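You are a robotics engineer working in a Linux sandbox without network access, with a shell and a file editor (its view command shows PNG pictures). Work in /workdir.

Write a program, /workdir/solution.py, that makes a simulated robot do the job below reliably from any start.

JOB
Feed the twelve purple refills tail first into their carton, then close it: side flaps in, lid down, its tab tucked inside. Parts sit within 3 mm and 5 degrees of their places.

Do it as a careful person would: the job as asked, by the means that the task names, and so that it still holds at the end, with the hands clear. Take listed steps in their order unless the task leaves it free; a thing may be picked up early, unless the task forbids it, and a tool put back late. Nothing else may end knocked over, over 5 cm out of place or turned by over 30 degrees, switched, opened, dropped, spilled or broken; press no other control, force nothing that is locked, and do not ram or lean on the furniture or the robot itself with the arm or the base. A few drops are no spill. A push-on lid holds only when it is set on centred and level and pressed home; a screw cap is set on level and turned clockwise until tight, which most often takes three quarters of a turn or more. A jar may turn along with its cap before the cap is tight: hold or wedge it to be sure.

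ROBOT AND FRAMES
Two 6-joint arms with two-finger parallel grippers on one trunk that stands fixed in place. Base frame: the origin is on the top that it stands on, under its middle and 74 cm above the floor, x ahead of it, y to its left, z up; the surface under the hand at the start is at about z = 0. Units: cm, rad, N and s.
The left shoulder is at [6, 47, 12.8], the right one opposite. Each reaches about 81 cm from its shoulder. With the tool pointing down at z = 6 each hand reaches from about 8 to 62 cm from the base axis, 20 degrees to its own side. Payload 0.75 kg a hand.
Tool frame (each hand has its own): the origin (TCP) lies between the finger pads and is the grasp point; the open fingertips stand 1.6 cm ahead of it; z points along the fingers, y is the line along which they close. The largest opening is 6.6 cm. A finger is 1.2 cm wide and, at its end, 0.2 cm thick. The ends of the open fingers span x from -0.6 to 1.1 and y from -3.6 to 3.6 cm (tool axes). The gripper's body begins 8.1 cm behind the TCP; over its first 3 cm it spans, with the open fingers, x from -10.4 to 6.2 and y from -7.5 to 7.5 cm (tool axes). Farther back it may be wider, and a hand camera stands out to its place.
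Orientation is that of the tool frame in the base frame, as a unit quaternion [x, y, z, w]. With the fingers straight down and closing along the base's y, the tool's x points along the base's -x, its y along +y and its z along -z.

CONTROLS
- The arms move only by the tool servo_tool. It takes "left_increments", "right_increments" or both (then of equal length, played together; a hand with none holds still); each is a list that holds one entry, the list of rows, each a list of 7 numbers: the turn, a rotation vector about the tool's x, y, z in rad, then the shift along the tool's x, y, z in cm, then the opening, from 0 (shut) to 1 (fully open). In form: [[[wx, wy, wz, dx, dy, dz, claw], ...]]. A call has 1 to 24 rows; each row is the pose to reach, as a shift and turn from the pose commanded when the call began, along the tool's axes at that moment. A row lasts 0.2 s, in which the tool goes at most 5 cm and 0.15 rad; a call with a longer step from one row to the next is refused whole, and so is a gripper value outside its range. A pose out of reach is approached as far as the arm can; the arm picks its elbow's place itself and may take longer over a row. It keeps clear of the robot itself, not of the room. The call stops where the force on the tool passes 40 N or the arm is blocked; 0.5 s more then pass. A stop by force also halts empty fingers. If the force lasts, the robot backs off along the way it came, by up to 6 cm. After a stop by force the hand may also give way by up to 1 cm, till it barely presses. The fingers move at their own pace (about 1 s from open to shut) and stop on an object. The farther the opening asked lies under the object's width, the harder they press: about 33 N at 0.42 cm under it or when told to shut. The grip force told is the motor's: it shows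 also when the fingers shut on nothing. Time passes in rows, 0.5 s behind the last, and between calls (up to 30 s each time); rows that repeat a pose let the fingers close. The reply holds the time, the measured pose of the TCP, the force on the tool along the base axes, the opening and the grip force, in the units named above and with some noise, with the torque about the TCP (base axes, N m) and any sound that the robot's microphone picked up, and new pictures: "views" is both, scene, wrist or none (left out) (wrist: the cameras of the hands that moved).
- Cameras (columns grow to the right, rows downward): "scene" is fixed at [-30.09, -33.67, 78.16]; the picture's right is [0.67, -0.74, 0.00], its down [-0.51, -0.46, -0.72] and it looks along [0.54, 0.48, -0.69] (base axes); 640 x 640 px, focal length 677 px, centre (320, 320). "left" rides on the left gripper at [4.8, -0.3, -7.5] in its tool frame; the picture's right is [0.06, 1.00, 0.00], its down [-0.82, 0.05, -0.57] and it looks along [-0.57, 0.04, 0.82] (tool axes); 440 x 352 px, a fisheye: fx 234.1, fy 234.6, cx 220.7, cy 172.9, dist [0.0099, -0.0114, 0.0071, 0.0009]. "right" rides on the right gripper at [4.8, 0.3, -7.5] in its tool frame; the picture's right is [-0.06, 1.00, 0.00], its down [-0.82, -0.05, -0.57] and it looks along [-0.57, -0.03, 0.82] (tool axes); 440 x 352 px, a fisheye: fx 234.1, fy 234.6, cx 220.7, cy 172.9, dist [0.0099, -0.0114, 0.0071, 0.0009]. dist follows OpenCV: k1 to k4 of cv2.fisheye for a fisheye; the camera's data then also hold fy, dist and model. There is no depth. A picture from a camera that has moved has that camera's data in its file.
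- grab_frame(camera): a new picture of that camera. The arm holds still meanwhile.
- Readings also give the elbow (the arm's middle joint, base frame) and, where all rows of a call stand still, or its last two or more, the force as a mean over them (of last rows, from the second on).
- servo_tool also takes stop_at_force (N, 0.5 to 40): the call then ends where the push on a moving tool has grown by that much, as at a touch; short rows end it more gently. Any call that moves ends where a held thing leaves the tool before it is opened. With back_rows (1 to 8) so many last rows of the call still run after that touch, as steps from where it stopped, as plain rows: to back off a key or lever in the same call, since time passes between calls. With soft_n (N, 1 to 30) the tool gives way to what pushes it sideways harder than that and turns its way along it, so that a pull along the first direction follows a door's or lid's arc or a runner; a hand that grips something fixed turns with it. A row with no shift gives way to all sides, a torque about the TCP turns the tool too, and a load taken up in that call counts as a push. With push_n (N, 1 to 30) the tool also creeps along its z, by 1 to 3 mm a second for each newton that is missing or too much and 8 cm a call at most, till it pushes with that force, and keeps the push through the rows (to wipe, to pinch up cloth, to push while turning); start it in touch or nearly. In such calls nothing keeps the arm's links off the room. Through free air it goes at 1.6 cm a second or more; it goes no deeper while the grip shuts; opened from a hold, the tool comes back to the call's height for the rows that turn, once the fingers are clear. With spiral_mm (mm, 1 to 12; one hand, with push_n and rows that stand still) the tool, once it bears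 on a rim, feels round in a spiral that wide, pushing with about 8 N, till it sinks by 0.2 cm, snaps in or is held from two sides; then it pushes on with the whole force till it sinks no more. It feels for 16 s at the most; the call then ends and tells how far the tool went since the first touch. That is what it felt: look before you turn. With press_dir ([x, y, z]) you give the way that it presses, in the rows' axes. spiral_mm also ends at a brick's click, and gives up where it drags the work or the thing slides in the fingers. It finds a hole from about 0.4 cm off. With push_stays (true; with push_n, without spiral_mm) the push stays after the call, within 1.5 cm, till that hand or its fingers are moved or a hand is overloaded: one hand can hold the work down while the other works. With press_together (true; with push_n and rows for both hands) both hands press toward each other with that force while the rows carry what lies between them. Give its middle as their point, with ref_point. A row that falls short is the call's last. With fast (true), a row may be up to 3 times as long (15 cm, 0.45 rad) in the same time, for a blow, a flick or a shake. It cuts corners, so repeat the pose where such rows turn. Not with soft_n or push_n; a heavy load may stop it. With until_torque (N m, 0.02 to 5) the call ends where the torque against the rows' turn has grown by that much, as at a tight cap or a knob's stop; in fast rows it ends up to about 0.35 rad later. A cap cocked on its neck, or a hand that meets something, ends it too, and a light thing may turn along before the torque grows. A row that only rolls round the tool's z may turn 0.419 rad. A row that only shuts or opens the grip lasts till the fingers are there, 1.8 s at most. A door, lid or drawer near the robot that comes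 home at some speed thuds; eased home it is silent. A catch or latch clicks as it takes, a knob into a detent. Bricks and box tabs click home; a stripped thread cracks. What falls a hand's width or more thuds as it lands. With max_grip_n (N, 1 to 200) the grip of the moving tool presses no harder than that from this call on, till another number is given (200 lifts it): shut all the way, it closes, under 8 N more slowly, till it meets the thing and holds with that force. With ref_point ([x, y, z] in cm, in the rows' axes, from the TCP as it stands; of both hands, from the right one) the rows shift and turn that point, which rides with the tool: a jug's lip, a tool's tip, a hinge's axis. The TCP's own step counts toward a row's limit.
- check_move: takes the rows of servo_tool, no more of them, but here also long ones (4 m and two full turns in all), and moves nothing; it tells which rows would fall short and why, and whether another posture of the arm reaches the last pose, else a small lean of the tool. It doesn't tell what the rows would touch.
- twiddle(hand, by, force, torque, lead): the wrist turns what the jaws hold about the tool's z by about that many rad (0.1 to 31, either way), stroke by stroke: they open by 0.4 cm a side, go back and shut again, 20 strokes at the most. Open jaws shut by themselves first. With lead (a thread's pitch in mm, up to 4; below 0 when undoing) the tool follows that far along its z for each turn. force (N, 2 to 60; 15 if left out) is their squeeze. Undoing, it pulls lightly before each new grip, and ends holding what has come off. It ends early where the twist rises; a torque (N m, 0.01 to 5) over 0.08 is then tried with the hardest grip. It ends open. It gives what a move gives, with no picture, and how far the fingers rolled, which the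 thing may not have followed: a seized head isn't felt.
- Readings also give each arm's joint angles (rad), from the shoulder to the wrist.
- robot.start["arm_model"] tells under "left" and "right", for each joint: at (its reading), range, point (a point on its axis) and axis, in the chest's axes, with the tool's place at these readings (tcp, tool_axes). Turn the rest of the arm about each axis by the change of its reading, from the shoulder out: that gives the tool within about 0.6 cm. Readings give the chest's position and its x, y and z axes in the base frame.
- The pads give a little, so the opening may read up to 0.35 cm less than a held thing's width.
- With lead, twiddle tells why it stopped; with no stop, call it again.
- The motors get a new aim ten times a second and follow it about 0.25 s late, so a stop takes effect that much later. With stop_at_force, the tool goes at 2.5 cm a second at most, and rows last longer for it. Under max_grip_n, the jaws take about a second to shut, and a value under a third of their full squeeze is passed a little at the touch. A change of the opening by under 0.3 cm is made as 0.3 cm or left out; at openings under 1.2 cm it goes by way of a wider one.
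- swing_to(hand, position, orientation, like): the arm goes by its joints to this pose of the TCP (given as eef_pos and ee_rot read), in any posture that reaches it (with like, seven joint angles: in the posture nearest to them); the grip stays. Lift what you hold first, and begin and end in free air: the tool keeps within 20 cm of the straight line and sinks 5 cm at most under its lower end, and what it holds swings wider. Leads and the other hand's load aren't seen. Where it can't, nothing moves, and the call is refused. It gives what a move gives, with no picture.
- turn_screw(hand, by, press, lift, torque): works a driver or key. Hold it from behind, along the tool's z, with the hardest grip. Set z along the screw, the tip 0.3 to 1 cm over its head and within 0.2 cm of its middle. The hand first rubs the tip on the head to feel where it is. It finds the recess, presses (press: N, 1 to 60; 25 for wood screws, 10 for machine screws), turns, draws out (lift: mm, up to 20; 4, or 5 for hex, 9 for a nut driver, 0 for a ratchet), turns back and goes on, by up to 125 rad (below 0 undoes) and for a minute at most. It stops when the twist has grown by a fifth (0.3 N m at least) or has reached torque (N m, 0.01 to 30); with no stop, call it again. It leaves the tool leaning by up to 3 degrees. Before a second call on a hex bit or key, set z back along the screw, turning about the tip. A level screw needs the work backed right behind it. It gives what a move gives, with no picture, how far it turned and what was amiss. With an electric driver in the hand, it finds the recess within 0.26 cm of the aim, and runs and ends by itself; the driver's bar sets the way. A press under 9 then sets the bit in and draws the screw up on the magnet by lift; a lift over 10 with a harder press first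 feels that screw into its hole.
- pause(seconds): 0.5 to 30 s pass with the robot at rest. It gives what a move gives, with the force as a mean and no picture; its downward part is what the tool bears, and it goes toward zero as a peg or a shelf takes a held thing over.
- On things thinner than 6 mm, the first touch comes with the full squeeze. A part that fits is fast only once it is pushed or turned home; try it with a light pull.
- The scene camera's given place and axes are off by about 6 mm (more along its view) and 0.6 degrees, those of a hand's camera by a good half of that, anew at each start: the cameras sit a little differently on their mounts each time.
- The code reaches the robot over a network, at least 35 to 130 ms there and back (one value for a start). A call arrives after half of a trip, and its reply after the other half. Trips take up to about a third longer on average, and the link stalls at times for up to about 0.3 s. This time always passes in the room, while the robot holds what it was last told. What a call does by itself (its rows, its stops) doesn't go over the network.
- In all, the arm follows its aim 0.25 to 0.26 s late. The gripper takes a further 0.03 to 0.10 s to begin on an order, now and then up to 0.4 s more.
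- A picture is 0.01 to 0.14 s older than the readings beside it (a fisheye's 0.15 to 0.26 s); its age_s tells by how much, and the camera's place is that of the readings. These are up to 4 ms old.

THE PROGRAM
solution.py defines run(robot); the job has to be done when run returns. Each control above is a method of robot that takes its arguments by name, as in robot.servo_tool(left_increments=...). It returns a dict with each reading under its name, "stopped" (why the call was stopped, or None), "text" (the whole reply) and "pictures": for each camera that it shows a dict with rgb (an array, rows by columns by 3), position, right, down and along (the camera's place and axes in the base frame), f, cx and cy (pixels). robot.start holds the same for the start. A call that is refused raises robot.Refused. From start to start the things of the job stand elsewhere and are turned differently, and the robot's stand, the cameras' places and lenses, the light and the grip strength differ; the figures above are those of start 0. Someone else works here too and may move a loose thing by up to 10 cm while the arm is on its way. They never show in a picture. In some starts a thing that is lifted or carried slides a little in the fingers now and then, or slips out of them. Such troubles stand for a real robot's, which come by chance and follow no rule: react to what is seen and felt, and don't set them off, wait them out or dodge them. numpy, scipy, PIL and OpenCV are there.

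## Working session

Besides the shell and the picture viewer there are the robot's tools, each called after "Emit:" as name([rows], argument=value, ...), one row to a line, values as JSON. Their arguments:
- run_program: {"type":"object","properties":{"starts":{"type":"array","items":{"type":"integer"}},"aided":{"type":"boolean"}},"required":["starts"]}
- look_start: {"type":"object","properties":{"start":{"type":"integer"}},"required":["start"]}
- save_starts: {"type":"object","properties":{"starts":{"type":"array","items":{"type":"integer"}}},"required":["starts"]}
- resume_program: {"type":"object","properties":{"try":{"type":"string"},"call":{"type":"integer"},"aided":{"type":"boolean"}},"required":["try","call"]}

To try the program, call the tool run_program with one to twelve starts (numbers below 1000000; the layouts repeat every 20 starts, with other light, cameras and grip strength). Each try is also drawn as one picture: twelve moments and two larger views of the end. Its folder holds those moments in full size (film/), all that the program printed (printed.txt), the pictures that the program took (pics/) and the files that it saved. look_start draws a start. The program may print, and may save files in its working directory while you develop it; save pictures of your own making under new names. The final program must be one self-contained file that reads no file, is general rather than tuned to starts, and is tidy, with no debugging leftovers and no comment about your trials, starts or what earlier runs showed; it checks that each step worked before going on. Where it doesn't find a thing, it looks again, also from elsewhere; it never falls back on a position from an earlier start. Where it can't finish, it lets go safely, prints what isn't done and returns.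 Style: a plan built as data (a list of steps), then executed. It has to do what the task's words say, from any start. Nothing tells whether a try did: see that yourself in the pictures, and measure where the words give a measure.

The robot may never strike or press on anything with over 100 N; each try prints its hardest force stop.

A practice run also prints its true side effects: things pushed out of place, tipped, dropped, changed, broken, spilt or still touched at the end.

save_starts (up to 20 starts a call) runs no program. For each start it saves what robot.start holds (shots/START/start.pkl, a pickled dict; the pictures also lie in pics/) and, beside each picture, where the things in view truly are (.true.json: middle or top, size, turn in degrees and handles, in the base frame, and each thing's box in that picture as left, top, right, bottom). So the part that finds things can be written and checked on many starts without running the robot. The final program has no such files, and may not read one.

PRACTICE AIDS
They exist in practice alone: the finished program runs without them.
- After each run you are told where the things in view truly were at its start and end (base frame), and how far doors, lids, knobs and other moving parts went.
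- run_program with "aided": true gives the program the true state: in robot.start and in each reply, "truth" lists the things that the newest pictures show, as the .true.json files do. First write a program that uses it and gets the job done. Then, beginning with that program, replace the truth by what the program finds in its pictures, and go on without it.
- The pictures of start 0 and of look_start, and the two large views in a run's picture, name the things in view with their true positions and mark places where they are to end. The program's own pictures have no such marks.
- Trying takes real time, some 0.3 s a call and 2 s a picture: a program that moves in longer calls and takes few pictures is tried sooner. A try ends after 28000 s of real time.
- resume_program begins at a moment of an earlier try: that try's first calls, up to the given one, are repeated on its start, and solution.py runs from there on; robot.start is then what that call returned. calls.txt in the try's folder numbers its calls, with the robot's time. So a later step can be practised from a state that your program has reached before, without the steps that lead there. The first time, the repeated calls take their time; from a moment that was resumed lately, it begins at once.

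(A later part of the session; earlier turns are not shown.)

```bash
cd /workdir; ls; ls src; ls runs | tail -12; wc -l src/f*.py src/c2_arm.py src/z2.py final_v2.py
```

```text
__pycache__
ba.pkl
ba.py
cl.sh
cy.py
dev
dump.py
fc.py
final_v1.py
final_v2.py
fl.py
fs.py
ft.py
fu.py
hd0.py
hd1.py
hd2.py
hs.py
hv.py
ik.py
lib.py
mf.sh
mk.sh
mont.py
ob2.py
obs.py
ov.py
pics
pv.py
runs
score.py
shots
show.py
sim1.py
sim2.py
sim3.py
solution.py
src
src_old1
src_old2
src_old3
st.sh
start0
sw.py
sx.py
sy.py
t1.py
t10.py
t11.py
t12.py
t13.py
t14.py
t15.py
t16.py
t17.py
t18.py
t19.py
t2.py
t20.py
t21.py
t22.py
t23.py
t24.py
t25.py
t26.py
t27.py
t28.py
t29.py
t3.py
t30.py
t31.py
t32.py
t33.py
t34.py
t35.py
t36.py
t37.py
t38.py
t39.py
t4.py
t40.py
t41.py
t42.py
t43.py
t44.py
t45.py
t46.py
t47.py
t48.py
t49.py
t5.py
t50.py
t51.py
t52.py
t53.py
t54.py
t55.py
t6.py
t7.py
t8.py
t9.py
tl.py
tv.py
v
v.png
vw.py
a_geo.py
b_board.py
c2_arm.py
c_arm.py
closure_ok.txt
d_job.py
e10.py
e11.py
e12.py
e13.py
e14.py
e15.py
e16.py
e17.py
e18.py
e19.py
e20.py
e21.py
e22.py
e23.py
e24.py
e25.py
e26.py
e27.py
e28.py
e29.py
e30.py
e31.py
e32.py
e33.py
e34.py
e35.py
e36.py
e37.py
e38.py
e39.py
e40.py
e41.py
e42.py
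e43.py
e44.py
e45.py
e46.py
e47.py
e48.py
e49.py
e5.py
e50.py
e51.py
e52.py
e53.py
e54.py
e55.py
e56.py
e57.py
e58.py
e59.py
e60.py
e61.py
e62.py
e62a.py
e63.py
e64.py
e65.py
e66.py
e67.py
e68.py
e69.py
e7.py
e70.py
e71.py
e72.py
e73.py
e74.py
e75.py
e76.py
e77.py
e78.py
e79.py
e8.py
e80.py
e81.py
e82.py
e83.py
e84.py
e85.py
e86.py
e87.py
e88.py
e89.py
e9.py
e90.py
e91.py
e92.py
e93.py
e94.py
f1_ready.py
f2_fill.py
f3_comb.py
f4_close.py
f5_plan.py
s_state.py
y_close.py
y_fill.py
y_fine.py
y_lean.py
y_ob.py
y_up.py
y_watch.py
z2.py
z_dbg.py
144_start6063
144_start6085
144_start6107
144_start6129
144_start6151
144_start6176
145_start1384
145_start6000
145_start6042
145_start6063
145_start6085
145_start6176
   49 src/f1_ready.py
  160 src/f2_fill.py
  108 src/f3_comb.py
  190 src/f4_close.py
   79 src/f5_plan.py
  319 src/c2_arm.py
  117 src/z2.py
 1063 final_v2.py
 2085 total
```

```bash
cd /workdir; cat src/f1_ready.py src/f2_fill.py
```

```text
# ---------------------------------------------------------------- getting ready

STEEP, FLAT = 40, 68       # degrees by which the fingers lean from straight down


def steep(arm, x, y, z):
    """A pose with y counted toward the arm's own side."""
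    return np.array([x, y * arm.side, z], float), arm.tilted(STEEP)


def park(arm):
    arm.move(steep(arm, 0, 25, 29), opening=OPENING)


def find_work(cell, attempt):
    if cell.survey() is None:
        for arm in cell.arms.values():
            arm.move((np.array([30 - 6 * attempt, arm.side * (26 + 6 * attempt), 36]), arm.pose()[1]))
        raise Trouble("the board is not in view")


def take_posture(cell, attempt):
    """Brings each hand over its own racks, in the posture in which it works."""
    for arm in cell.arms.values():
        p, R = arm.pose()
        arm.move((np.array([8, arm.side * max(22, abs(p[1])), 33]), R))
    for arm in cell.arms.values():
        view = steep(arm, 0, 20 - 3 * attempt, 30 + attempt)
        arm.swing(view)
        arm.calibrate()
        arm.locate()
        arm.settle(view, 0.3)
        arm.look()
    for arm in cell.arms.values():
        park(arm)


def learn_offsets(cell, attempt, hand):
    """Looks at the board from where the hand will let a refill go, and from where it will hold one up."""
    arm = cell.arms[hand]
    arm.move(steep(arm, 0, 10, 29), steep(arm, -1, -1, 27))
    arm.look()
    arm.move(steep(arm, -1, -1, 38.5))
    arm.look()
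    park(arm)


# ---------------------------------------------------------------- the refills

GRASP = 19.5               # the height at which a refill is taken from its rack
CARRY = 22.8               # the height at which a refill's tail travels
ROW = 1.49                 # the y at which a tail is aimed, so that it bears lightly on the side wall
INWARD = 1.0               # degrees by which the head leans off that wall meanwhile
LEAN = 1.8                 # and toward the hinge, so that it cannot tip forward
BIAS = {"left": 0.01, "right": 0.16}       # by which a hand's camera puts the tail too far back


class Load:
    """A refill that hangs by its head in an arm's fingers: its tail and its axis in the tool frame."""

    def __init__(self, arm, slot):
        self.arm, self.slot = arm, slot
        p, R = arm.pose()
        self.tail = R.T @ (np.array([*slot, SLOT_FOOT]) - p) * [1, 0, 1]
        self.up = unit(R[2] * [1, 0, 1])
        self.reach = (p + R @ TIP)[2] - SLOT_FOOT

    def where(self):
        p, R = self.arm.pose()
        return p + R @ self.tail, R @ self.up

    def pose(self, tail, leaning=False):
        R = (turn(np.radians([-self.arm.side * INWARD, LEAN, 0]) * leaning) @ axes([0, 0, 1], [0, 1, 0])
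             @ axes(self.up, self.arm.tilted(STEEP)[1]).T)
        return np.asarray(tail, float) - R @ self.tail, R

    def bring(self, goal, within, tries, speed):
        for _ in range(tries):
            tail, up = self.where()
            if (abs(tail - goal) < within).all() and abs(up[:2]).max() < 0.011:
                break
            self.arm.move(self.pose(goal), speed=speed)

    def inspect(self, view):
        """Checks in a scene picture that the refill is there and hangs as it was taken."""
        tail, up = self.where()
        angle = swing_of(view, tail + LENGTH * up, up)
        if angle is None and self.arm.width() < 0.08:
            raise Dropped("the fingers hold no refill")
        if angle is not None and abs(angle) > np.radians(3.5):
            swung = turn(self.arm.pose()[1][0] * [0, angle, 0])
            self.tail, self.up = swung @ self.tail, swung @ self.up
            raise Trouble("the refill has swung in the fingers")

    def approach(self, goal, ahead, above, inside=0.0):
        """The pose with the tail short of its goal: ahead of it, above it (both 0 to 1) and farther from the wall."""
        room = np.clip(goal[0] + 1.85, 0.1, 0.8)
        return self.pose(goal + [-room * ahead - inside, self.arm.side * (0.55 * above + inside), 4.5 * above], True)

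    def stroke(self, goal, again):
        """Comes down to the goal aslant, always the same way; again, it first goes back up."""
        back = [(0, 0, 0.35), (0.2, 0.3, 0.35), (0.7, 0.7, 0.25), (1, 1, 0.1)] + [(1, 1)] * 3 if again else []
        self.arm.stroke([self.approach(goal, *at) for at in back + [(t, t) for t in (0.8, 0.6, 0.4, 0.25, 0.1, 0, 0, 0)]])

    def miss(self, goal):
        """How far the refill is from standing upright at the goal; under 1 is near enough."""
        lean = np.degrees(turn_of(self.arm.pose()[1] @ self.pose(goal, True)[1].T))
        return abs(np.r_[(self.where()[0] - goal) / [0.08, 0.15, 0.2], lean / [0.6, 0.25, 0.6]]).max()


def pick(arm):
    """Draws the outermost refill on the arm's side out of its rack."""
    slot = next((slot for slot in arm.cell.slots if slot[1] * arm.side > 0), None)
    if slot is None:
        raise Trouble("no refill is left in the racks on this side")
    x, y = slot[0], abs(slot[1])
    over, head = steep(arm, x, y + 0.7, 22.3), steep(arm, x, y + 0.7, GRASP)
    arm.move(steep(arm, x, y, 26), over, opening=2.6)
    arm.cell.survey()
    arm.look()
    arm.settle(over, 0.3, 1)
    arm.move(head, speed=1.2)
    arm.settle(head, 0.15, 2)
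    arm.look()
    arm.grip(0, 5)
    arm.load = Load(arm, slot)
    arm.cell.slots.remove(slot)
    p, R = arm.pose()
    arm.move((p + [0, 0, 6], R), speed=1.2)


def enter(load, x, y):
    """Carries the refill round the flap, and dips its tail into the mouth at x and y."""
    arm = load.arm
    here = load.where()[0]
    arm.move(load.pose([*here[:2], CARRY]))
    around = [(-3.8, 7 * arm.side), (-3.8, y)] if abs(here[1]) > 4 else []
    arm.move(*(load.pose([*spot, CARRY]) for spot in around + [(x, y)]))
    arm.move(load.pose([x, y, RIM + 1.4]), speed=1)
    view = arm.cell.survey()
    arm.look()
    load.inspect(view)
    load.bring([x, y, RIM + 0.8], [0.15, 0.2, 0.6], 6, 1)
    arm.move(load.pose([x, y, RIM - 1.8]), speed=0.5)
    if load.where()[0][2] > RIM - 1.1:
        arm.move(load.pose(load.where()[0] - [0, 0, 0.8]), speed=0.5)
    if load.where()[0][2] > RIM - 1.0:
        raise Trouble("the refill's tail has caught at the mouth")


def lower(load, x, height):
    """Slides the refill down in front of the others, till it hangs upright over x with the fingertips at that height."""
    arm, mouth = load.arm, load.where()[0]
    goal = np.array([x + BIAS[arm.name], -arm.side * ROW, height - load.reach])
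    first = not arm.leads
    trial = np.array([-0.6, -arm.side * 0.94, 4]) if first else goal
    p, R = top = load.approach(trial, 1, 1)
    end = p + R @ load.tail
    for z in (15, 11):
        arm.move(load.pose([*(end + (mouth - end) * (z - end[2]) / 12)[:2], z]), speed=1)
    arm.move(top, speed=1)
    if first:
        for i in range(3):
            load.stroke(trial, i > 0)
        arm.locate()
        arm.move(load.approach(trial, 1, 1), load.approach(goal, 1, 1), speed=0.8)
    for i in range(12):
        load.stroke(goal, i > 0)
        if i == 0 or load.miss(goal) < 1 + 0.1 * i:
            arm.locate()
        if load.miss(goal) < 1 + 0.1 * i:
            break
    if load.where()[0][2] > goal[2] + 1:
        raise Trouble("the refill does not slide down")


def let_go(arm):
    arm.load = None
    arm.grip(0.4, 5)
    p, R = arm.pose()
    arm.move((p + [0, 0, 1.6], R), speed=0.4)
    arm.move(steep(arm, -0.3, 0, 24), speed=1)
    arm.move(steep(arm, -0.3, 0, 26.5), opening=5.3)
    arm.locate()
    arm.move(steep(arm, 0, 12, 27))


def feed(cell, attempt, hand, x, height):
    """One refill from its rack to its place at x, in the row across from the hand."""
    arm = cell.arms[hand]
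    for other in cell.arms.values():
        if other is not arm and abs(other.pose()[0][1]) < 22:
            park(other)
    dx, y = ((0, 0.7), (0, 0.4), (-0.25, 0.7), (0.2, 0.7), (-0.4, 0.5), (0, 1))[attempt]
    try:
        if arm.load is None:
            pick(arm)
        enter(arm.load, np.clip(x - 0.8, -1.75, -0.3) + dx, -y * arm.side)
    except Dropped:
        cell.slots.insert(0, arm.load.slot)
        arm.load = None
        raise
    with suppress(Dropped):        # from here on, it can only fall into the carton
        lower(arm.load, x, height)
    let_go(arm)
```

```bash
cd /workdir; cat src/c2_arm.py src/f3_comb.py
```

```text
# ---------------------------------------------------------------- the arms

OPENING = 6.6
# A finger's outline as its hand's camera sees it, wide open, in the tool frame.
FINGER = np.array([[1.852, 5.299, -3.171], [0.858, 3.332, 1.637], [-0.105, 3.286, 1.532], [-2.067, 3.772, -4.5]])
TIP = np.array([-0.1, 0, 1.55])            # the lowest corner of the shut fingers
POSTURE = [0.8, -0.4, 0, 2.0, 0.5, 0.9, 2.3]
DEAD_BAND = np.array([4, 8, 5.5, 3.5, 3.5, 3.5]) * 1e-3   # rad that a joint trails its aim by friction
STROKE_SLACK = DEAD_BAND * [-1, 1, 1, 1, -1, -1]          # the same at the end of a stroke
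SAG = 1.0                  # by which a hand hangs under its aim


class Trouble(Exception):
    """A step could not be done."""


class Dropped(Trouble):
    """The refill has left the fingers."""


def fit_fingers(given, brightness):
    """A hand camera laid onto the outline of its open fingers, and the share of the worse one that matches."""
    points, tangents = [], []
    for side in (1, -1):
        corners = FINGER * [1, side, 1]
        for i, (first, last, count) in enumerate([(0.05, 0.92, 14), (0.25, 0.75, 5), (0.04, 0.95, 24)]):
            edge = corners[i + 1] - corners[i]
            points += [corners[i] + t * edge for t in np.linspace(first, last, count)]
            tangents += [side * unit(edge)] * count
    points, tangents = np.array(points), np.array(tangents)
    stiffness = np.diag(1 / np.array([0.9, 0.9, 1.2, 0.0105, 0.0105, 0.0105]) ** 2)
    strain = np.zeros(6)
    for reach in (20, 12, 6, 3, 2):
        camera = given.nudged(strain)
        uv, n, _ = camera.normals(points, tangents)
        offset, rise = steepest_rise(np.sqrt(brightness), uv, n, reach)
        good = rise > 0.3 * np.median(rise)
        step, rest = robust_step(camera.slopes(points[good], n[good]), offset[good],
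                                 max(0.5, reach / 5), stiffness, strain)
        strain = strain + step
    good[good] = abs(rest) < 0.7
    return given.nudged(strain), good.reshape(2, -1).mean(1).min()


def past_fingers(mount, width):
    """1 where a hand's camera sees past its own fingers, else 0."""
    height, breadth = mount.rgb.shape[:2]
    free = np.ones((height, breadth), np.uint8)
    for side, far in ((1, breadth + 50), (-1, -50)):
        a, b, c, d = (FINGER - [0, (OPENING - width) / 2, 0]) * [1, side, 1]
        uv = mount.project([a, (a + b) / 2, b, c, d, d + 0.45 * (d - c)])
        corners = np.vstack([[far, uv[0, 1] - 12], uv[0] - [0, 10], uv[1:],
                             [uv[-1, 0], height + 50], [far, height + 50]])
        cv2.fillPoly(free, [np.round(corners).astype(np.int32)], 0)
    return cv2.erode(free, np.ones((9, 9), np.uint8)).astype(np.float32)


class Offsets:
    """How far a hand truly is from its readings (a shift and a turn, base frame).

    This is a smooth function of the hand's pose, learnt from all its pictures as a Gaussian
    process. The board may drift meanwhile; its age counts how far it may have done so.
    """

    SPREAD = np.diag(np.array([1.2, 1.2, 1.2, 0.05, 0.05, 0.05]) ** 2)
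    DRIFT = np.diag(np.array([0.01, 0.01, 0, 0, 0, 0.0002]) ** 2)

    def __init__(self):
        self.seen, self.firmness, self.pull = np.zeros((0, 13)), [], []
        self.weights, self.gain = np.zeros(0), np.zeros((0, 0))

    @staticmethod
    def key(p, R, age):
        return np.r_[p / 40, R.ravel() / 1.8, age][None]

    def kernel(self, a, b):
        d = cdist(a[:, :12], b[:, :12])
        smooth = 1 + np.exp(-d * d / 2) + 0.003 * np.exp(-3 * d)
        return np.kron(smooth, self.SPREAD) + np.kron(np.minimum.outer(a[:, 12], b[:, 12]), self.DRIFT)

    def mean(self, key):
        return self.kernel(key, self.seen) @ self.weights

    def doubt(self, key):
        k = self.kernel(key, self.seen)
        return self.kernel(key, key) - k @ self.gain @ k.T

    def learn(self, key, offset, firmness):
        """Takes in the offset that a picture gave when weighed against what was known."""
        self.pull.append(firmness @ offset + np.linalg.solve(self.doubt(key), offset - self.mean(key)))
        self.firmness.append(firmness)
        self.seen = np.vstack([self.seen, key])
        firm = block_diag(*self.firmness)
        inverse = np.linalg.inv(np.eye(len(firm)) + firm @ self.kernel(self.seen, self.seen))
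        self.weights, self.gain = inverse @ np.concatenate(self.pull), inverse @ firm


class Arm:
    """One arm, steered in the board's frame. Its camera tells how far the readings are off."""

    def __init__(self, cell, name):
        self.cell, self.name = cell, name
        self.side = 1 if name == "left" else -1
        start = cell.robot.start
        self.model = {key: np.array(value) for key, value in start["arm_model"][name].items()}
        camera, (p, R) = Camera(start["pictures"][name]), self.reading()
        self.given = self.mount = camera.at(R.T @ (camera.p - p), R.T @ camera.R)
        self.brightest = blurred(camera.rgb).mean(2)
        self.offsets = Offsets()
        self.aim, self.slack, self.opening = self.reading(), np.zeros(6), OPENING
        self.meant = None          # where the last move led, had nothing held the tool back
        self.load, self.leads = None, []

    def reading(self):
        state = self.cell.state
        return (np.array(state[self.name + "_eef_pos"], float),
                Rotation.from_quat(state[self.name + "_ee_rot"]).as_matrix())

    def width(self):
        return self.cell.state[self.name + "_grip_width"]

    def joints(self):
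        return np.array(self.cell.state[self.name + "_joint angles"], float)

    def pose(self):
        """Where the tool truly is on the board."""
        p, R = self.reading()
        offset = self.offsets.mean(Offsets.key(p, R, self.cell.age))
        return self.cell.axes.T @ (p + offset[:3] - self.cell.origin), self.cell.axes.T @ turn(offset[3:]) @ R

    def as_read(self, p, R):
        """What the readings are where the tool truly is at this pose on the board."""
        true = read = self.cell.origin + self.cell.axes @ p, self.cell.axes @ R
        for _ in range(3):
            offset = self.offsets.mean(Offsets.key(*read, self.cell.age))
            read = true[0] - offset[:3], turn(-offset[3:]) @ true[1]
        return read

    def tilted(self, tilt, roll=0.0):
        """Fingers closing along x, leaning by tilt toward this arm, their ends swung to +x by roll."""
        s, c = np.sin(np.radians(tilt)), np.cos(np.radians(tilt))
        return turn([0, -np.radians(roll), 0]) @ axes([0, -self.side * s, -c], [0, -self.side * c, s])

    def jacobian(self, joints):
        model, R, t, lines = self.model, np.eye(3), np.zeros(3), []
        for axis, point, angle in zip(model["axis"], model["point"], joints - model["at"]):
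            lines.append((R @ axis, R @ point + t))
            step = turn(axis * angle)
            t, R = t + R @ (point - step @ point), R @ step
        tcp = R @ model["tcp"] + t
        return np.array([np.r_[np.cross(a, tcp - o), a] for a, o in lines if a.any()]).T

    def aims(self, start, way, speed, least=1):
        """Aims that lead the tool from start (as read) along the way, each joint's friction allowed for."""
        joints = self.joints()
        driven = self.model["axis"].any(1)
        p, R = start
        lead, lead_turn, slack = self.aim[0] - p, self.aim[1] @ R.T, self.slack
        for goal, goal_R in (self.as_read(*pose) for pose in way):
            step = np.r_[goal - p, turn_of(goal_R @ R.T)]
            count = max(least, int(max(np.linalg.norm(step[:3]) / speed, np.linalg.norm(step[3:]) / 0.1)) + 1)
            for _ in range(count):
                p, R = p + step[:3] / count, turn(step[3:] / count) @ R
                J = self.jacobian(joints)
                change = np.linalg.lstsq(J, step / count, rcond=1e-4)[0]
                joints[driven] += change
                slack = np.where(abs(change) * count > 0.001, DEAD_BAND * np.sign(change), slack)
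                extra = J @ (slack - self.slack)
                yield p + lead + extra[:3], turn(extra[3:]) @ lead_turn @ R, slack

    def play(self, aims, openings=None, **options):
        """Sends the aims, with an opening in cm for each; False where card sliding off a finger cut that short."""
        steps = list(zip(aims, openings or [self.opening] * len(aims)))
        for i in range(0, len(steps), 24):
            p0, R0 = self.aim
            part = steps[i:i + 24]
            rows = [np.r_[turn_of(R0.T @ R), R0.T @ (p - p0), opening / OPENING].tolist() for (p, R, _), opening in part]
            stopped = self.cell.call("servo_tool", **{self.name + "_increments": [rows]}, **options)["stopped"]
            (p, R, self.slack), self.opening = part[-1]
            self.aim = self.reading() if stopped else (p, R)
            if stopped:
                self.meant = self.pose()
                if "held thing" not in stopped:
                    raise Trouble(stopped)
                if self.load is not None:
                    raise Dropped("the refill has slipped out")
                arm = self.cell.arms["left" if "left hand" in stopped else "right"]
                arm.aim = p, R = arm.reading()
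                arm.play([(p + [0, 0, SAG], R, arm.slack)] * 2)
                return False
        return True

    def move(self, *way, speed=2.5, opening=None, **options):
        """Goes through the poses (position, axes) at speed cm a row."""
        if opening is not None:
            self.opening = opening
        aims = list(self.aims(self.reading(), way, speed))
        self.meant = way[-1]
        if not self.play(aims + aims[-1:], **options):
            self.move(way[-1], speed=speed)

    def glide(self, pose, opening=0.0, pressing=False, **options):
        """Goes slowly to the pose, the opening in step. A pressing tool does not make up for its lag."""
        aims = list(self.aims(self.as_read(*self.meant) if pressing else self.reading(), [pose], 1.0, 6))
        openings = np.linspace(self.opening, opening, len(aims) + 1)[1:].tolist()
        self.meant = pose
        if not self.play(aims + aims[-1:], openings + [opening], **options):
            self.move(pose, speed=0.5)

    def miss(self, pose):
        """How far the tool is from the pose, in cm, a turn counted at 15 cm from it."""
        p, R = self.pose()
        return max(np.linalg.norm(p - pose[0]), 15 * np.linalg.norm(turn_of(pose[1] @ R.T)))

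    def settle(self, pose, within=0.12, tries=3):
        for _ in range(tries):
            if self.miss(pose) < within:
                break
            self.move(pose, speed=1.5)
        self.meant = pose

    def relax(self):
        """Takes the strain off the joints, so that the tool stays put."""
        slack = np.clip(self.slack, -0.2 * DEAD_BAND, 0.2 * DEAD_BAND)
        step = self.jacobian(self.joints()) @ (slack - self.slack)
        self.play([(self.aim[0] + step[:3], turn(step[3:]) @ self.aim[1], slack)])

    def lead(self):
        p, R = self.reading()
        return np.r_[self.aim[0] - p, turn_of(self.aim[1] @ R.T)]

    def stroke(self, poses):
        """Plays a row for each pose. Like strokes trail alike, so the last ones tell how far to lead this one."""
        lead = np.mean(self.leads[-5:] or [self.lead()], 0)
        self.play([(p + lead[:3], turn(lead[3:]) @ R, STROKE_SLACK) for p, R in (self.as_read(*pose) for pose in poses)])
        self.leads.append(self.lead())

    def grip(self, opening, rows=4, **options):
        self.opening = opening
        self.play([(*self.aim, self.slack)] * rows, **options)

    def swing(self, pose):
        p, R = self.as_read(*pose)
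        self.cell.call("swing_to", hand=self.name, position=p.tolist(), like=POSTURE,
                       orientation=Rotation.from_matrix(R).as_quat().tolist())
        self.cell.call("pause", seconds=1)
        self.aim, self.slack = (p, R), np.zeros(6)

    def calibrate(self):
        """Finds how the camera sits on the hand. Only the fingers stay dark in all pictures."""
        self.brightest = np.maximum(self.brightest, blurred(self.camera().rgb).mean(2))
        self.mount, match = fit_fingers(self.given, self.brightest)
        if match < 0.7:
            raise Trouble(f"the {self.name} hand's camera does not make out its fingers")

    def camera(self):
        """A new picture, placed on the board by the readings."""
        p, R = self.pose()
        return Camera(self.cell.picture(self.name)).at(p + R @ self.mount.p, R @ self.mount.R)

    def locate(self, noise=EDGE_NOISE):
        """Corrects the readings by a picture of the board; returns the camera, or None."""
        cell, guess = self.cell, self.camera()
        p, R = self.reading()
        key, free = Offsets.key(p, R, cell.age), past_fingers(self.mount, self.width())
        to_nudge = np.kron(np.eye(2), cell.axes.T)
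        to_nudge[:3, 3:] = cell.axes.T @ np.cross(np.eye(3), R @ self.mount.p).T
        doubt = to_nudge @ self.offsets.doubt(key) @ to_nudge.T
        span = min(9, int(np.degrees(3 * np.sqrt(doubt.diagonal()[3:].max()))))
        start = aim(guess, cell.slots, free, span) if span > 1 else guess
        camera, match, firmness = fit_board(start, cell.slots, free, guess, noise ** 2 * np.linalg.inv(doubt))
        if match < 0.6:
            return None
        true_R = cell.axes @ camera.R @ self.mount.R.T
        offset = np.r_[cell.origin + cell.axes @ camera.p - true_R @ self.mount.p - p, turn_of(true_R @ R.T)]
        self.offsets.learn(key, offset, to_nudge.T @ firmness @ to_nudge / noise ** 2)
        cell.age += 1
        return camera

    def look(self):
        """Like locate, for places where the hand must not go on unless it has seen the board."""
        camera = self.locate() or self.locate()
        if camera is None:
            raise Trouble(f"the {self.name} hand's camera does not find the board")
        return camera


class Cell:
    """The robot, its newest readings and what is known of the board."""

    def __init__(self, robot):
        self.robot, self.state = robot, dict(robot.start)
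        self.origin, self.axes, self.view = np.zeros(3), np.eye(3), None
        self.slots, self.age = list(SLOTS), 0
        self.arms = {name: Arm(self, name) for name in ("left", "right")}

    def call(self, control, **arguments):
        reply = getattr(self.robot, control)(**arguments)
        self.state.update(reply)
        return reply

    def picture(self, camera):
        return self.call("grab_frame", camera=camera)["pictures"][camera]

    def survey(self):
        """A new scene picture placed in the board's frame, which follows the board where that has moved."""
        camera, known = Camera(self.picture("scene")), self.view
        view = find_board(camera, self.slots, known)
        if view is None:
            return known and camera.at(known.p, known.R)
        ends = np.array([[0, 22, 6], [0, -22, 6]])
        moved = known is not None and abs(view.project(ends) - known.project(ends)).max() > 2.5
        if known is None or moved:
            self.view, (self.origin, self.axes) = view, board_frame(camera, view)
        if moved:
            self.age += 2500
            raise Trouble("the board has moved")
        return view
# ---------------------------------------------------------------- standing the refills up

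HEAD = 19.5                # the height of a standing refill's top
TIPS_AT = 0.45             # a head farther than this from over its tail has tipped
# The x of the tails, the two rows taking turns. The first two rest against the back wall.
TAILS = [1.42, 1.35, 1.0, 0.9, 0.38, 0.28, -0.28, -0.38, -0.93, -1.03, -1.58, -1.68]


def seam_scores(camera, side, heads, tail):
    """How well a pale seam shows against the dark side wall, for each x that its head may have."""
    image = np.log(blurred(camera.rgb, 0.5).mean(2) + 6)
    down = np.linspace(0.2, 1.6, 10)
    x = heads[:, None] + (tail - heads[:, None]) * down / LENGTH
    ahead, seam, behind = (np.mean([sample(image, camera.project(np.stack(np.broadcast_arrays(
        x + dx, side * y, HEAD - down), -1))) for y in (2.25, 2.4)], axis=(0, 2)) for dx in (-0.16, 0, 0.16))
    return seam - (ahead + behind) / 2 + 0.6 * np.minimum(seam - np.percentile(seam, 5) - 0.3, 0)


def row_tails(arm):
    return np.array(TAILS[arm.side < 0::2])


def find_heads(arm):
    """The x of the heads in the row across from the arm. A seam seen edge on fades, so it takes two views."""
    cameras = []
    for x in (0, -1.2):
        arm.move(steep(arm, x, 1.2, 24.5), opening=4.6)
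        cameras.append(arm.look())
    x, tails = np.arange(-2.16, 2.17, 0.04), row_tails(arm)
    scores = [np.mean([seam_scores(camera, -arm.side, x, tail) for camera in cameras], 0) for tail in tails]
    gap, total, trail = x[:, None] - x, scores[0], []
    for r in range(1, len(tails)):
        unpropped = (gap > 0.65) & ((x > tails[r] + TIPS_AT) | (x[:, None] < tails[r - 1] - TIPS_AT))
        options = total[:, None] - 9 * (gap < 0.27) - 0.1 * unpropped
        trail.append(options.argmax(0))
        total = options.max(0) + scores[r]
    path = [total.argmax()]
    for best in reversed(trail):
        path.insert(0, best[path[0]])
    return x[path]


def face(arm):
    """The lowest corner of the back finger's inner face."""
    p, R = arm.pose()
    return p + R @ TIP + [arm.width() / 2, 0, 0]


def slide_finger(arm, x):
    """Brings the back finger's face to x by the opening alone."""
    goal = np.clip(arm.opening + 2 * (x - face(arm)[0]), 1.3, OPENING)
    steps = int(abs(goal - arm.opening) / 0.3)
    arm.play([(*arm.aim, arm.slack)] * steps, np.linspace(arm.opening, goal, steps + 1)[1:].tolist())


def push_head(arm, start, goal):
    """Sets the back fingertip on a head and slides it to the goal; the heads beyond it go along.

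    The front finger stays outside the carton.
    """
    opening, R = 5.0 + np.clip(start - goal, -1.2, 1.1), arm.tilted(32)
    high, over, low = ((np.array([start - opening / 2, -0.9 * arm.side, z]) - R @ TIP, R) for z in (22.5, 21, 19.95))
    arm.move(high, over, speed=1, opening=opening - 0.5)
    arm.settle(over, 0.2, 2)
    arm.move(low, speed=0.25)
    arm.locate()
    slide_finger(arm, start)
    for _ in range(2):
        p, R = arm.pose()
        if face(arm)[2] > HEAD + 0.05:
            arm.move((p + [start, 0, HEAD - 0.3] - face(arm) * [1, 0, 1], R), speed=0.2)
    arm.relax()
    slide_finger(arm, goal + np.clip(face(arm)[0] - start, -0.1, 0.05))
    p, R = arm.pose()
    arm.move((p + [0, 0, 0.8], R), speed=0.15)
    arm.move((p + [0, 0, 3.5], R), speed=1)


def stand_row(arm):
    """Rights the row across from the arm, two refills at a time; True where it stood already."""
    tails, tried = row_tails(arm), []
    for _ in range(9):
        heads = find_heads(arm)
        back, forward = (np.flatnonzero(way * (heads - tails) > TIPS_AT) for way in (1, -1))
        if len(forward) and forward[0] < 5:
            way, pushed = 1, min(forward[0] + 1, 4)
        elif len(back) and back[-1] > 0:
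            way, pushed = -1, max(back[-1] - 1, 1)
        else:
            return not tried
        beyond = 0.12 * tried.count((way, pushed)) - 0.03
        tried.append((way, pushed))
        grasp = 0.03 if way < 0 else 0.17          # from the head to the face
        push_head(arm, heads[pushed] - grasp, tails[pushed] + way * beyond - grasp * (way > 0))
    return False


def stand_up(cell, attempt):
    """Stands the leaning refills upright, until neither hand sees one that has tipped."""
    stood = 0
    for arm in [*cell.arms.values()] * 3:
        arm.move(steep(arm, -0.5, 4, 28), opening=4.6)
        stood = stood + 1 if stand_row(arm) else 1
        arm.move(steep(arm, -0.5, 2, 28), steep(arm, 0, 13, 27))
        if stood == 2:
            return
```

```bash
cd /workdir; cat src/f4_close.py src/f5_plan.py src/z2.py
```

```text
# ---------------------------------------------------------------- the closure
# The carton stands loosely, and a jolt would tip the refills. So the arms keep still
# wherever they can, and the fingers do the work by opening and closing.

HINGE = np.array([2.03, 0.1])              # of the lid: x, and height over the rim


def fingertip(arm, R, x, y, height, opening=0.0):
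    """The pose that has the front finger's lowest corner at x and y, and that high over the rim."""
    across = R[:, 1] * np.sign(R[0, 1])
    return np.array([x, y * arm.side, RIM + height]) + across * opening / 2 - R @ TIP, R


def flat(arm, x, y, height, opening, twist, tilt=64):
    """Fingers that come from the side, twisted so that the back one is the higher."""
    return fingertip(arm, arm.tilted(tilt) @ turn([0, 0, np.radians(twist) * arm.side]), x, y, height, opening)


def rolled(arm, x, height, opening, roll):
    """Fingers that come from above, their ends swung forward by roll."""
    return fingertip(arm, arm.tilted(STEEP, -roll), x, 0, height, opening)


def corner(arm, opening):
    """Where the front finger's lowest corner is at this opening: x, y and height over the rim."""
    p, R = arm.pose()
    return p + R @ TIP - R[:, 1] * np.sign(R[0, 1]) * opening / 2 - [0, 0, RIM]


def work_fingers(arm, reached, first=1.3, last=OPENING):
    """Opens or closes slowly, the arm at rest, until the front finger's corner has reached a place."""
    goal = next((w for w in np.linspace(first, last, 100) if reached(corner(arm, w))), last)
    steps = int(abs(goal - arm.opening) / 0.31)
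    arm.play([(*arm.aim, arm.slack)] * steps, np.linspace(arm.opening, goal, steps + 1)[1:].tolist())


def lid_under(tip):
    """The angle, in degrees, of a lid that leans against the lower finger, whose corner is at tip."""
    x, z = (tip[[0, 2]] + [[-1.4, 0.48], [-0.5, 0.08]] - HINGE).T
    return np.degrees(np.arctan2(z, -x) - np.arcsin(np.minimum(1, 0.15 / np.hypot(x, z)))).min()


def press_lid(arm, *angles):
    for angle in angles:
        work_fingers(arm, lambda tip: lid_under(tip) < angle)


def press_home(arm):
    """Opens the fingers step by step until the lower one sinks no more, and lifts it off."""
    heights = [corner(arm, arm.width())[2]]
    while arm.opening < OPENING - 0.3 and (len(heights) < 3 or heights[-3] - heights[-1] > 0.1):
        arm.grip(arm.opening + 0.3, 2)
        heights.append(corner(arm, arm.width())[2])
    arm.grip(3)


def stand_by(arm):
    arm.move((np.array([0, 14 * arm.side, 27]), arm.tilted(FLAT)), opening=OPENING)


def view_from_above(arm):
    arm.move(steep(arm, 0, -1, 27), opening=OPENING)
    return arm.look()


def crease_tab(cell, attempt):
    """Bends the tab at its crease: the left fingers back the open lid, the right ones sweep over its edge."""
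    left, right = cell.arms.values()
    for arm in (left, right):
        arm.move(steep(arm, 0, 10, 28), opening=5)
        arm.look()
    anvil = flat(left, 3.75, 1.85, 2.5, 0, 56, 68)
    left.move(flat(left, 2.5, 3.5, 5, 0, 56, 68), opening=0)
    left.locate()
    left.move(flat(left, 2.7, 1.85, 3, 0, 56, 68), anvil, speed=0.7)
    left.settle(anvil)
    right.move(rolled(right, 6, 7, 0, 35), opening=0)
    right.locate()
    right.move(rolled(right, 6, 4, 0, 35), speed=1)
    right.settle(rolled(right, 6, 4, 0, 35))
    for x, height, speed in ((4.1, 4, 0.25), (3.6, 3.8, 0.15), (3.3, 3.6, 0.15)):
        right.move(rolled(right, x, height, 0, 35), speed=speed)
    right.move(rolled(right, 3.6, 6, 0, 35), steep(right, 1, 7, 28), speed=1)
    left.move(flat(left, 3, 4.5, 3.4, 0, 56, 68), speed=0.7)
    left.move(steep(left, 0, 9, 28))
    stand_by(right)


def fold_flap(cell, attempt, hand, x, opening, twist):
    """Sweeps the flap on the hand's side inward with the front finger, which stays on it."""
    arm = cell.arms[hand]
    stand_by(arm)
    cell.survey()
    arm.look()
    arm.move(flat(arm, -1, 6, 2, opening, twist), opening=opening)
    arm.locate()
    outside, under, bent, down = (flat(arm, x, y, height, opening, twist)
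                                  for y, height in ((5.2, 0.9), (3.6, 0.9), (2.2, 1.5), (0.9, 0.65)))
    arm.move(outside)
    arm.locate()
    arm.settle(outside)
    arm.move(under, bent, speed=0.5)
    arm.move(down, speed=0.5)
    arm.relax()
    arm.locate()
    if np.linalg.norm(arm.pose()[0] - down[0]) > 0.8:
        raise Trouble("the finger has not got onto the flap")


def slide_off(arm, rise):
    p, R = arm.pose()
    arm.move((p + [0, 1.5 * arm.side, rise], R), (p + [0, 4.5 * arm.side, 2 * rise], R), speed=0.4)


def take_lid(arm):
    """Brings the fingers over the half-shut lid, one above the other, so that opening them presses it down."""
    p, R = over = flat(arm, -0.1, 1.5, 0.2, 6.0, 67, 82)
    arm.move((p + [0, 4 * arm.side, 1.2], R), opening=4)
    arm.locate(noise=0.6)          # little of the board shows from here, so what does must count for more
    arm.move((p + [0, 0, 1.2], R), speed=1, opening=0)
    arm.move(over, speed=0.5)
    arm.locate(noise=0.6)
    arm.settle(over, 0.2)
    arm.relax()
    arm.grip(1.3)
    arm.locate(noise=0.6)


def lower_lid(cell, attempt):
    """The left hand's back finger draws the lid over the flaps; the right hand then takes it over."""
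    left, right = cell.arms.values()
    for height, opening, twist in ((0.75, 4.2, 24), (0.65, 3.0, 32)):
        left.glide(flat(left, -0.5, 0.9, height, opening, twist), opening)
    work_fingers(right, lambda tip: tip[2] < 0.36, 5.2)
    for height, opening, twist in ((0.5, 2.3, 38), (0.5, 1.65, 40)):
        left.glide(flat(left, -0.5, 0.9, height, opening, twist), opening)
    left.relax()
    slide_off(right, 0.5)
    take_lid(right)
    slide_off(left, 0.3)


def pinch_tab(arm):
    """Stands the open fingers astride the lid, and closes them until the tab hangs straight down."""
    above = rolled(arm, -2.8, 3.8, OPENING, 13)
    arm.move(steep(arm, -3, 7, 25))
    arm.move((above[0] + [0, 4 * arm.side, 0.6], above[1]), opening=OPENING)
    arm.locate()
    arm.move(above)
    arm.locate()
    arm.settle(above)
    arm.move(rolled(arm, -2.8, 0.6, OPENING, 13), speed=0.3)
    arm.relax()
    arm.locate()
    work_fingers(arm, lambda tip: tip[0] > -2.4, OPENING, 4.6)
    excess = corner(arm, 4.8)[2] - 0.4
    if excess > 0.12:
        p, R = arm.pose()
        arm.move((p - [0, 0, excess], R), speed=0.2)
        arm.relax()
    work_fingers(arm, lambda tip: tip[0] > -2.06, OPENING, 4.6)


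def tuck_tab(cell, attempt):
    """The right hand holds the lid ajar, the left turns the tab under, and the right presses both home."""
    left, right = cell.arms.values()
    if attempt > 0:
        left.move(steep(left, 0, 9, 28))
        stand_by(right)
        take_lid(right)
    press_lid(right, 38, 29)
    pinch_tab(left)
    press_lid(right, 20, 12)
    left.grip(min(OPENING, left.opening + 0.35), 2)
    left.grip(OPENING, 2)
    left.move(rolled(left, -3.3, 3, OPENING, 13), speed=1)
    left.move(steep(left, 0, 4, 26))
    press_home(right)
    stand_by(right)
    cell.call("pause", seconds=2)
    camera = view_from_above(left)
    if lid_angle(camera) > 4:
        raise Trouble("the lid does not stay down, so its tab is not home")


def clear_hands(cell, attempt):
    for arm in cell.arms.values():
        park(arm)


# ---------------------------------------------------------------- the plan

Step = namedtuple("Step", "words action arguments tries")

# The carton fills from the hinge forward, the two rows taking turns.
# Each refill: the hand, the x of its tail, and the height of the fingertips as they let it go.
REFILLS = [(("left", "right")[n % 2], x, 20.6 if n < 2 else 20.4 if n > 9 else 20.1) for n, x in enumerate(TAILS)]

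PLAN = [
    Step("find the board", find_work, (), 4),
    Step("bring the hands over the racks", take_posture, (), 3),
    Step("sight the carton with the left hand", learn_offsets, ("left",), 3),
    Step("sight the carton with the right hand", learn_offsets, ("right",), 3),
    *(Step(f"feed refill {n + 1}", feed, refill, 6) for n, refill in enumerate(REFILLS)),
    Step("crease the tab", crease_tab, (), 2),
    Step("stand the refills upright", stand_up, (), 2),
    Step("fold in the right flap", fold_flap, ("right", 0.1, 5.6, 80), 3),
    Step("fold in the left flap", fold_flap, ("left", -0.5, OPENING, 20), 3),
    Step("bring the lid down", lower_lid, (), 1),
    Step("tuck in the tab", tuck_tab, (), 3),
    Step("clear the hands", clear_hands, (), 2),
]


def withdraw(arm):
    """Lifts the hand straight up, clear of the work; an empty hand first loosens its fingers."""
    p, R = arm.pose()
    if arm.load is None:
        arm.grip(min(OPENING, arm.width() + 1), max_grip_n=200)
        lifted = p + [0, 0, max(0.0, 27 - p[2])]
        arm.move((lifted, R), (lifted + [0, 5 * arm.side * (abs(p[1]) < 10), 0], R), speed=1)
    else:
        arm.move((p + [0, 0, max(0.0, CARRY - arm.load.where()[0][2])], R), speed=1)


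def put_back(arm):
    """Stands the refill in hand in its rack again. The fingers open only once its tail is in the slot."""
    load = arm.load
    here, (x, y) = load.where()[0], load.slot
    arm.move(*(load.pose([*spot, CARRY]) for spot in ((-3.8, here[1]), (-3.8, 7 * arm.side), (x, y))))
    for dx, dy in ((0, 0), (0, 0.3), (0, -0.3), (0.2, 0), (-0.2, 0), (0, 0.6), (0, -0.6)):
        arm.move(load.pose([x + dx, y + dy, RACK + 3]), speed=1.2)
        arm.locate()
        load.bring([x + dx, y + dy, RACK + 0.7], [0.1, 0.12, 0.4], 6, 0.6)
        arm.move(load.pose([x + dx, y + dy, RACK - 1.5]), speed=0.4)
        if load.where()[0][2] < RACK - 0.8:
            arm.move(load.pose([x, y, SLOT_FOOT + 0.5]), speed=0.5)
            arm.load = None
            break
    withdraw(arm)


def carry_out(cell, step):
    """Tries a step until it has worked; False where it never does."""
    for attempt in range(step.tries):
        try:
            step.action(cell, attempt, *step.arguments)
            return True
        except (Trouble, cell.robot.Refused) as trouble:
            print(f"{step.words}: {trouble}")
        for arm in reversed(cell.arms.values()):
            if arm.name in step.arguments or not step.arguments:
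                with suppress(Trouble, cell.robot.Refused):
                    withdraw(arm)
    return False


def run(robot):
    cell = Cell(robot)
    for number, step in enumerate(PLAN):
        if not carry_out(cell, step):
            for arm in cell.arms.values():
                with suppress(Trouble, robot.Refused):
                    withdraw(arm)
                    if arm.load is not None:
                        put_back(arm)
            print("Not done:", "; ".join(left.words for left in PLAN[number:]))
            return
    print("Done: twelve refills are in the carton, and it is closed.")

# ---- development hooks
import pickle,sys,zlib,base64,json
np.set_printoptions(precision=2,suppress=True,linewidth=170)
class D: n=0; truth=None; O=None; cell=None; step=''; S=None; first=0; last=99; watch=True
def log(name,*a): print(*a,file=open(name+'.txt','a'))
_call=Cell.call
def call(self,control,**a):
    r=_call(self,control,**a); D.n+=1; D.cell=self
    if D.O is None and self.robot.start.get('truth'):
        for t in self.robot.start['truth']:
            if t['name'].endswith('lid'): D.O=np.array([18.8,t['pivot'][1],0])
    if r.get('truth') and control=='grab_frame': D.truth=r['truth']
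    if r.get('stopped'): print(f'[{D.n}] STOP',D.step,r['stopped'][:70])
    return r
Cell.call=call
def keep(arm,cam,tag):
    pickle.dump(dict(rgb=cam.rgb,p=cam.p,R=cam.R,f=cam.f,c=cam.c,k=cam.k,arm=arm.name,pose=arm.pose(),truth=D.truth,O=D.O),open(f'{D.n:04d}_{arm.name[0]}_{tag}.pkl','wb'))
def dump(tag):
    if D.truth: log('truth',json.dumps(dict(tag=tag,n=D.n,O=D.O.tolist(),truth=D.truth)))
def rods():
    if not D.truth: return []
    T=[(*(np.array(t['centre'])-D.O),t['tilt'],(t['yaw']+90)%180-90) for t in D.truth if t['name']=='purple ink refill']
    return sorted([r for r in T if abs(r[1])<4 and r[2]<20],key=lambda r:-r[0])
def pivot():
    for t in D.truth or []:
        if t['name'].endswith('lid'): return 'c%+.0f%+.0f'%tuple(10*(np.array(t['pivot'])-D.O-[2.1,0,0])[:2])
    return 'c?'
def leans():
    S=rods()
    return pivot()+' '+' '.join('%d'%round(10*r[0]) for r in S)+' L'+''.join('%d'%min(9,abs(90-r[3])) for r in S)+' y'+''.join('%d'%max(0,round(abs(r[1])*10-10)) for r in S)
def angles():
    d={t['name'][18:]:t for t in D.truth or [] if 'now' in t}
    return ' '.join('%s%.0f'%(k[:3],v['now']) for k,v in sorted(d.items()))
def tips(a):
    p,R=a.pose(); c=R[:,1]*np.sign(R[0,1]); w=a.width()
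    return 'F%s w%.2f'%((p+R@TIP-c*w/2)-[0,0,RIM],w)
def watch(arm,tag):
    if D.watch and D.truth:
        arm.cell.picture('scene')
        log('ob',D.n,arm.name[0],tag,tips(arm),angles(),pivot(),'L'+''.join('%d'%min(9,abs(90-r[3])) for r in rods()))
def after(name,tag=None,who=None):
    f=globals()[name]
    def g(*a,**k):
        r=f(*a,**k); watch(a[0] if isinstance(a[0],Arm) else a[0].arms[who or a[2]],tag or name); return r
    globals()[name]=g
_locate=Arm.locate
def locate(self,**k):
    p0,R0=self.pose(); cam=_locate(self,**k); p,R=self.pose(); by=sys._getframe(1).f_code.co_name
    log('locate',f'[{D.n}] {self.name[0]} {D.step}','LOST' if cam is None else '',p,'jump',p-p0,np.degrees(turn_of(R@R0.T)).round(1))
    if by=='let_go': dump(D.step); log('fill',D.n,D.step[12:],leans()); keep(self,cam or self.camera(),'fill')
    if by=='lower' and self.load and D.truth:
        tail,up=self.load.where(); mid=tail+9*up; c=min(rods(),key=lambda t:np.linalg.norm(t[:3]-mid))
        log('held',D.n,D.step,self.name[0],'low',np.array(c[:3])-mid,c[3],'strokes',len(self.leads))
    if by=='look' and sys._getframe(2).f_code.co_name=='find_heads' and cam: keep(self,cam,'heads')
    return cam
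Arm.locate=locate
_above=view_from_above
def view_from_above(arm):
    cam=_above(arm); keep(arm,cam,'top'); log('ob',D.n,'TOP %.1f'%lid_angle(cam),flap_shows(cam,1),flap_shows(cam,-1),angles(),pivot()); return cam
_fh=find_heads
def true_heads(side):
    R=[(t['centre'][0]-D.O[0],-9*abs(np.cos(np.radians(t['tilt'])))*np.cos(np.radians(t['yaw']))) for t in D.truth or [] if t['name']=='purple ink refill' and 0<(t['centre'][1]-D.O[1])*side<4]
    return np.array([a+b for a,b in sorted(R,reverse=True)])
def find_heads(arm):
    h=_fh(arm); dump('heads'); log('ob',D.n,arm.name[0],'HEADS',h.round(1),'true',true_heads(-arm.side).round(1),leans()); return h
_ph=push_head
def push_head(arm,a,b):
    log('ob',D.n,arm.name[0],'  push %.2f -> %.2f'%(a,b)); _ph(arm,a,b)
_inspect=Load.inspect
def inspect(self,view):
    if D.truth:
        tail,up=self.where(); mid=tail+9*up
        c,tilt=min([(np.array(t['centre'])-D.O,t['tilt']) for t in D.truth if t['name']=='purple ink refill'],key=lambda t:np.linalg.norm(t[0]-mid))
        log('held',D.n,D.step,self.arm.name[0],'mouth',c-mid,tilt,'w %.2f'%self.arm.width())
    return _inspect(self,view)
Load.inspect=inspect
def state_of(cell,number):
    cam=lambda c:{k:v for k,v in c.__dict__.items() if k!='rgb'}
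    d=dict(cell=dict({k:v for k,v in cell.__dict__.items() if k not in('robot','state','arms')},view=cam(cell.view)),O=D.O,n=D.n,number=number,arms={h:dict({k:v for k,v in a.__dict__.items() if k not in('cell','mount','offsets','given','brightest')},
        mount=cam(a.mount),offsets=(a.offsets.seen,a.offsets.firmness,a.offsets.pull)) for h,a in cell.arms.items()})
    print('STATE',D.n,repr(base64.b85encode(zlib.compress(pickle.dumps(d)))),file=open(f'state_{number}_{D.n}.txt','w'))
def restore(robot,S):
    S=pickle.loads(zlib.decompress(base64.b85decode(S)))
    def cam(d): m=Camera.__new__(Camera); m.__dict__.update(d); m.rgb=np.zeros((352,440,3),np.uint8); return m
    cell=Cell.__new__(Cell); cell.robot=robot; cell.state=dict(robot.start); cell.__dict__.update(S['cell']); cell.view=cam(cell.view); cell.arms={}
    if 'left_eef_pos' not in robot.start: cell.state.update(robot.pause(seconds=.5))
    D.n=S['n']; D.O=S['O']; D.first=S['number']
    for h,s in S['arms'].items():
        a=Arm.__new__(Arm); a.cell=cell; s=dict(s); a.mount=cam(s.pop('mount')); a.offsets=o=Offsets(); o.seen,o.firmness,o.pull=s.pop('offsets'); a.__dict__.update(s); cell.arms[h]=a
        firm=block_diag(*o.firmness); inv=np.linalg.inv(np.eye(len(firm))+firm@o.kernel(o.seen,o.seen)); o.weights,o.gain=inv@np.concatenate(o.pull),inv@firm
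    return cell
_carry=carry_out
def carry_out(cell,step):
    number=PLAN.index(step)+D.first; D.step=step.words
    if number in (4,16,17,18) and cell.view is not None: state_of(cell,number)
    ok=_carry(cell,step)
    if 16<=number<21: watch(cell.arms[step.arguments[0] if step.arguments else 'right'],'== '+step.words)
    return ok
after('work_fingers','fingers'); after('slide_off'); after('press_home')
_run=run
def run(robot):
    global Cell
    if D.S:
        cell=restore(robot,D.S); Cell=lambda robot:cell; del PLAN[:D.first]
    del PLAN[D.last-D.first:]
    _run(robot); print(angles())
_grip=Arm.grip
def grip(self,*a,**k):
    _grip(self,*a,**k)
    if sys._getframe(1).f_code.co_name=='push_head': pass
Arm.grip=grip
_slide=slide_finger
def slide_finger(arm,x):
    a=face(arm); _slide(arm,x)
    if a[2]<19.7 and D.truth:
        arm.camera(); log('ob',D.n,'    slid',a,face(arm),true_heads(-arm.side).round(1),pivot())
```

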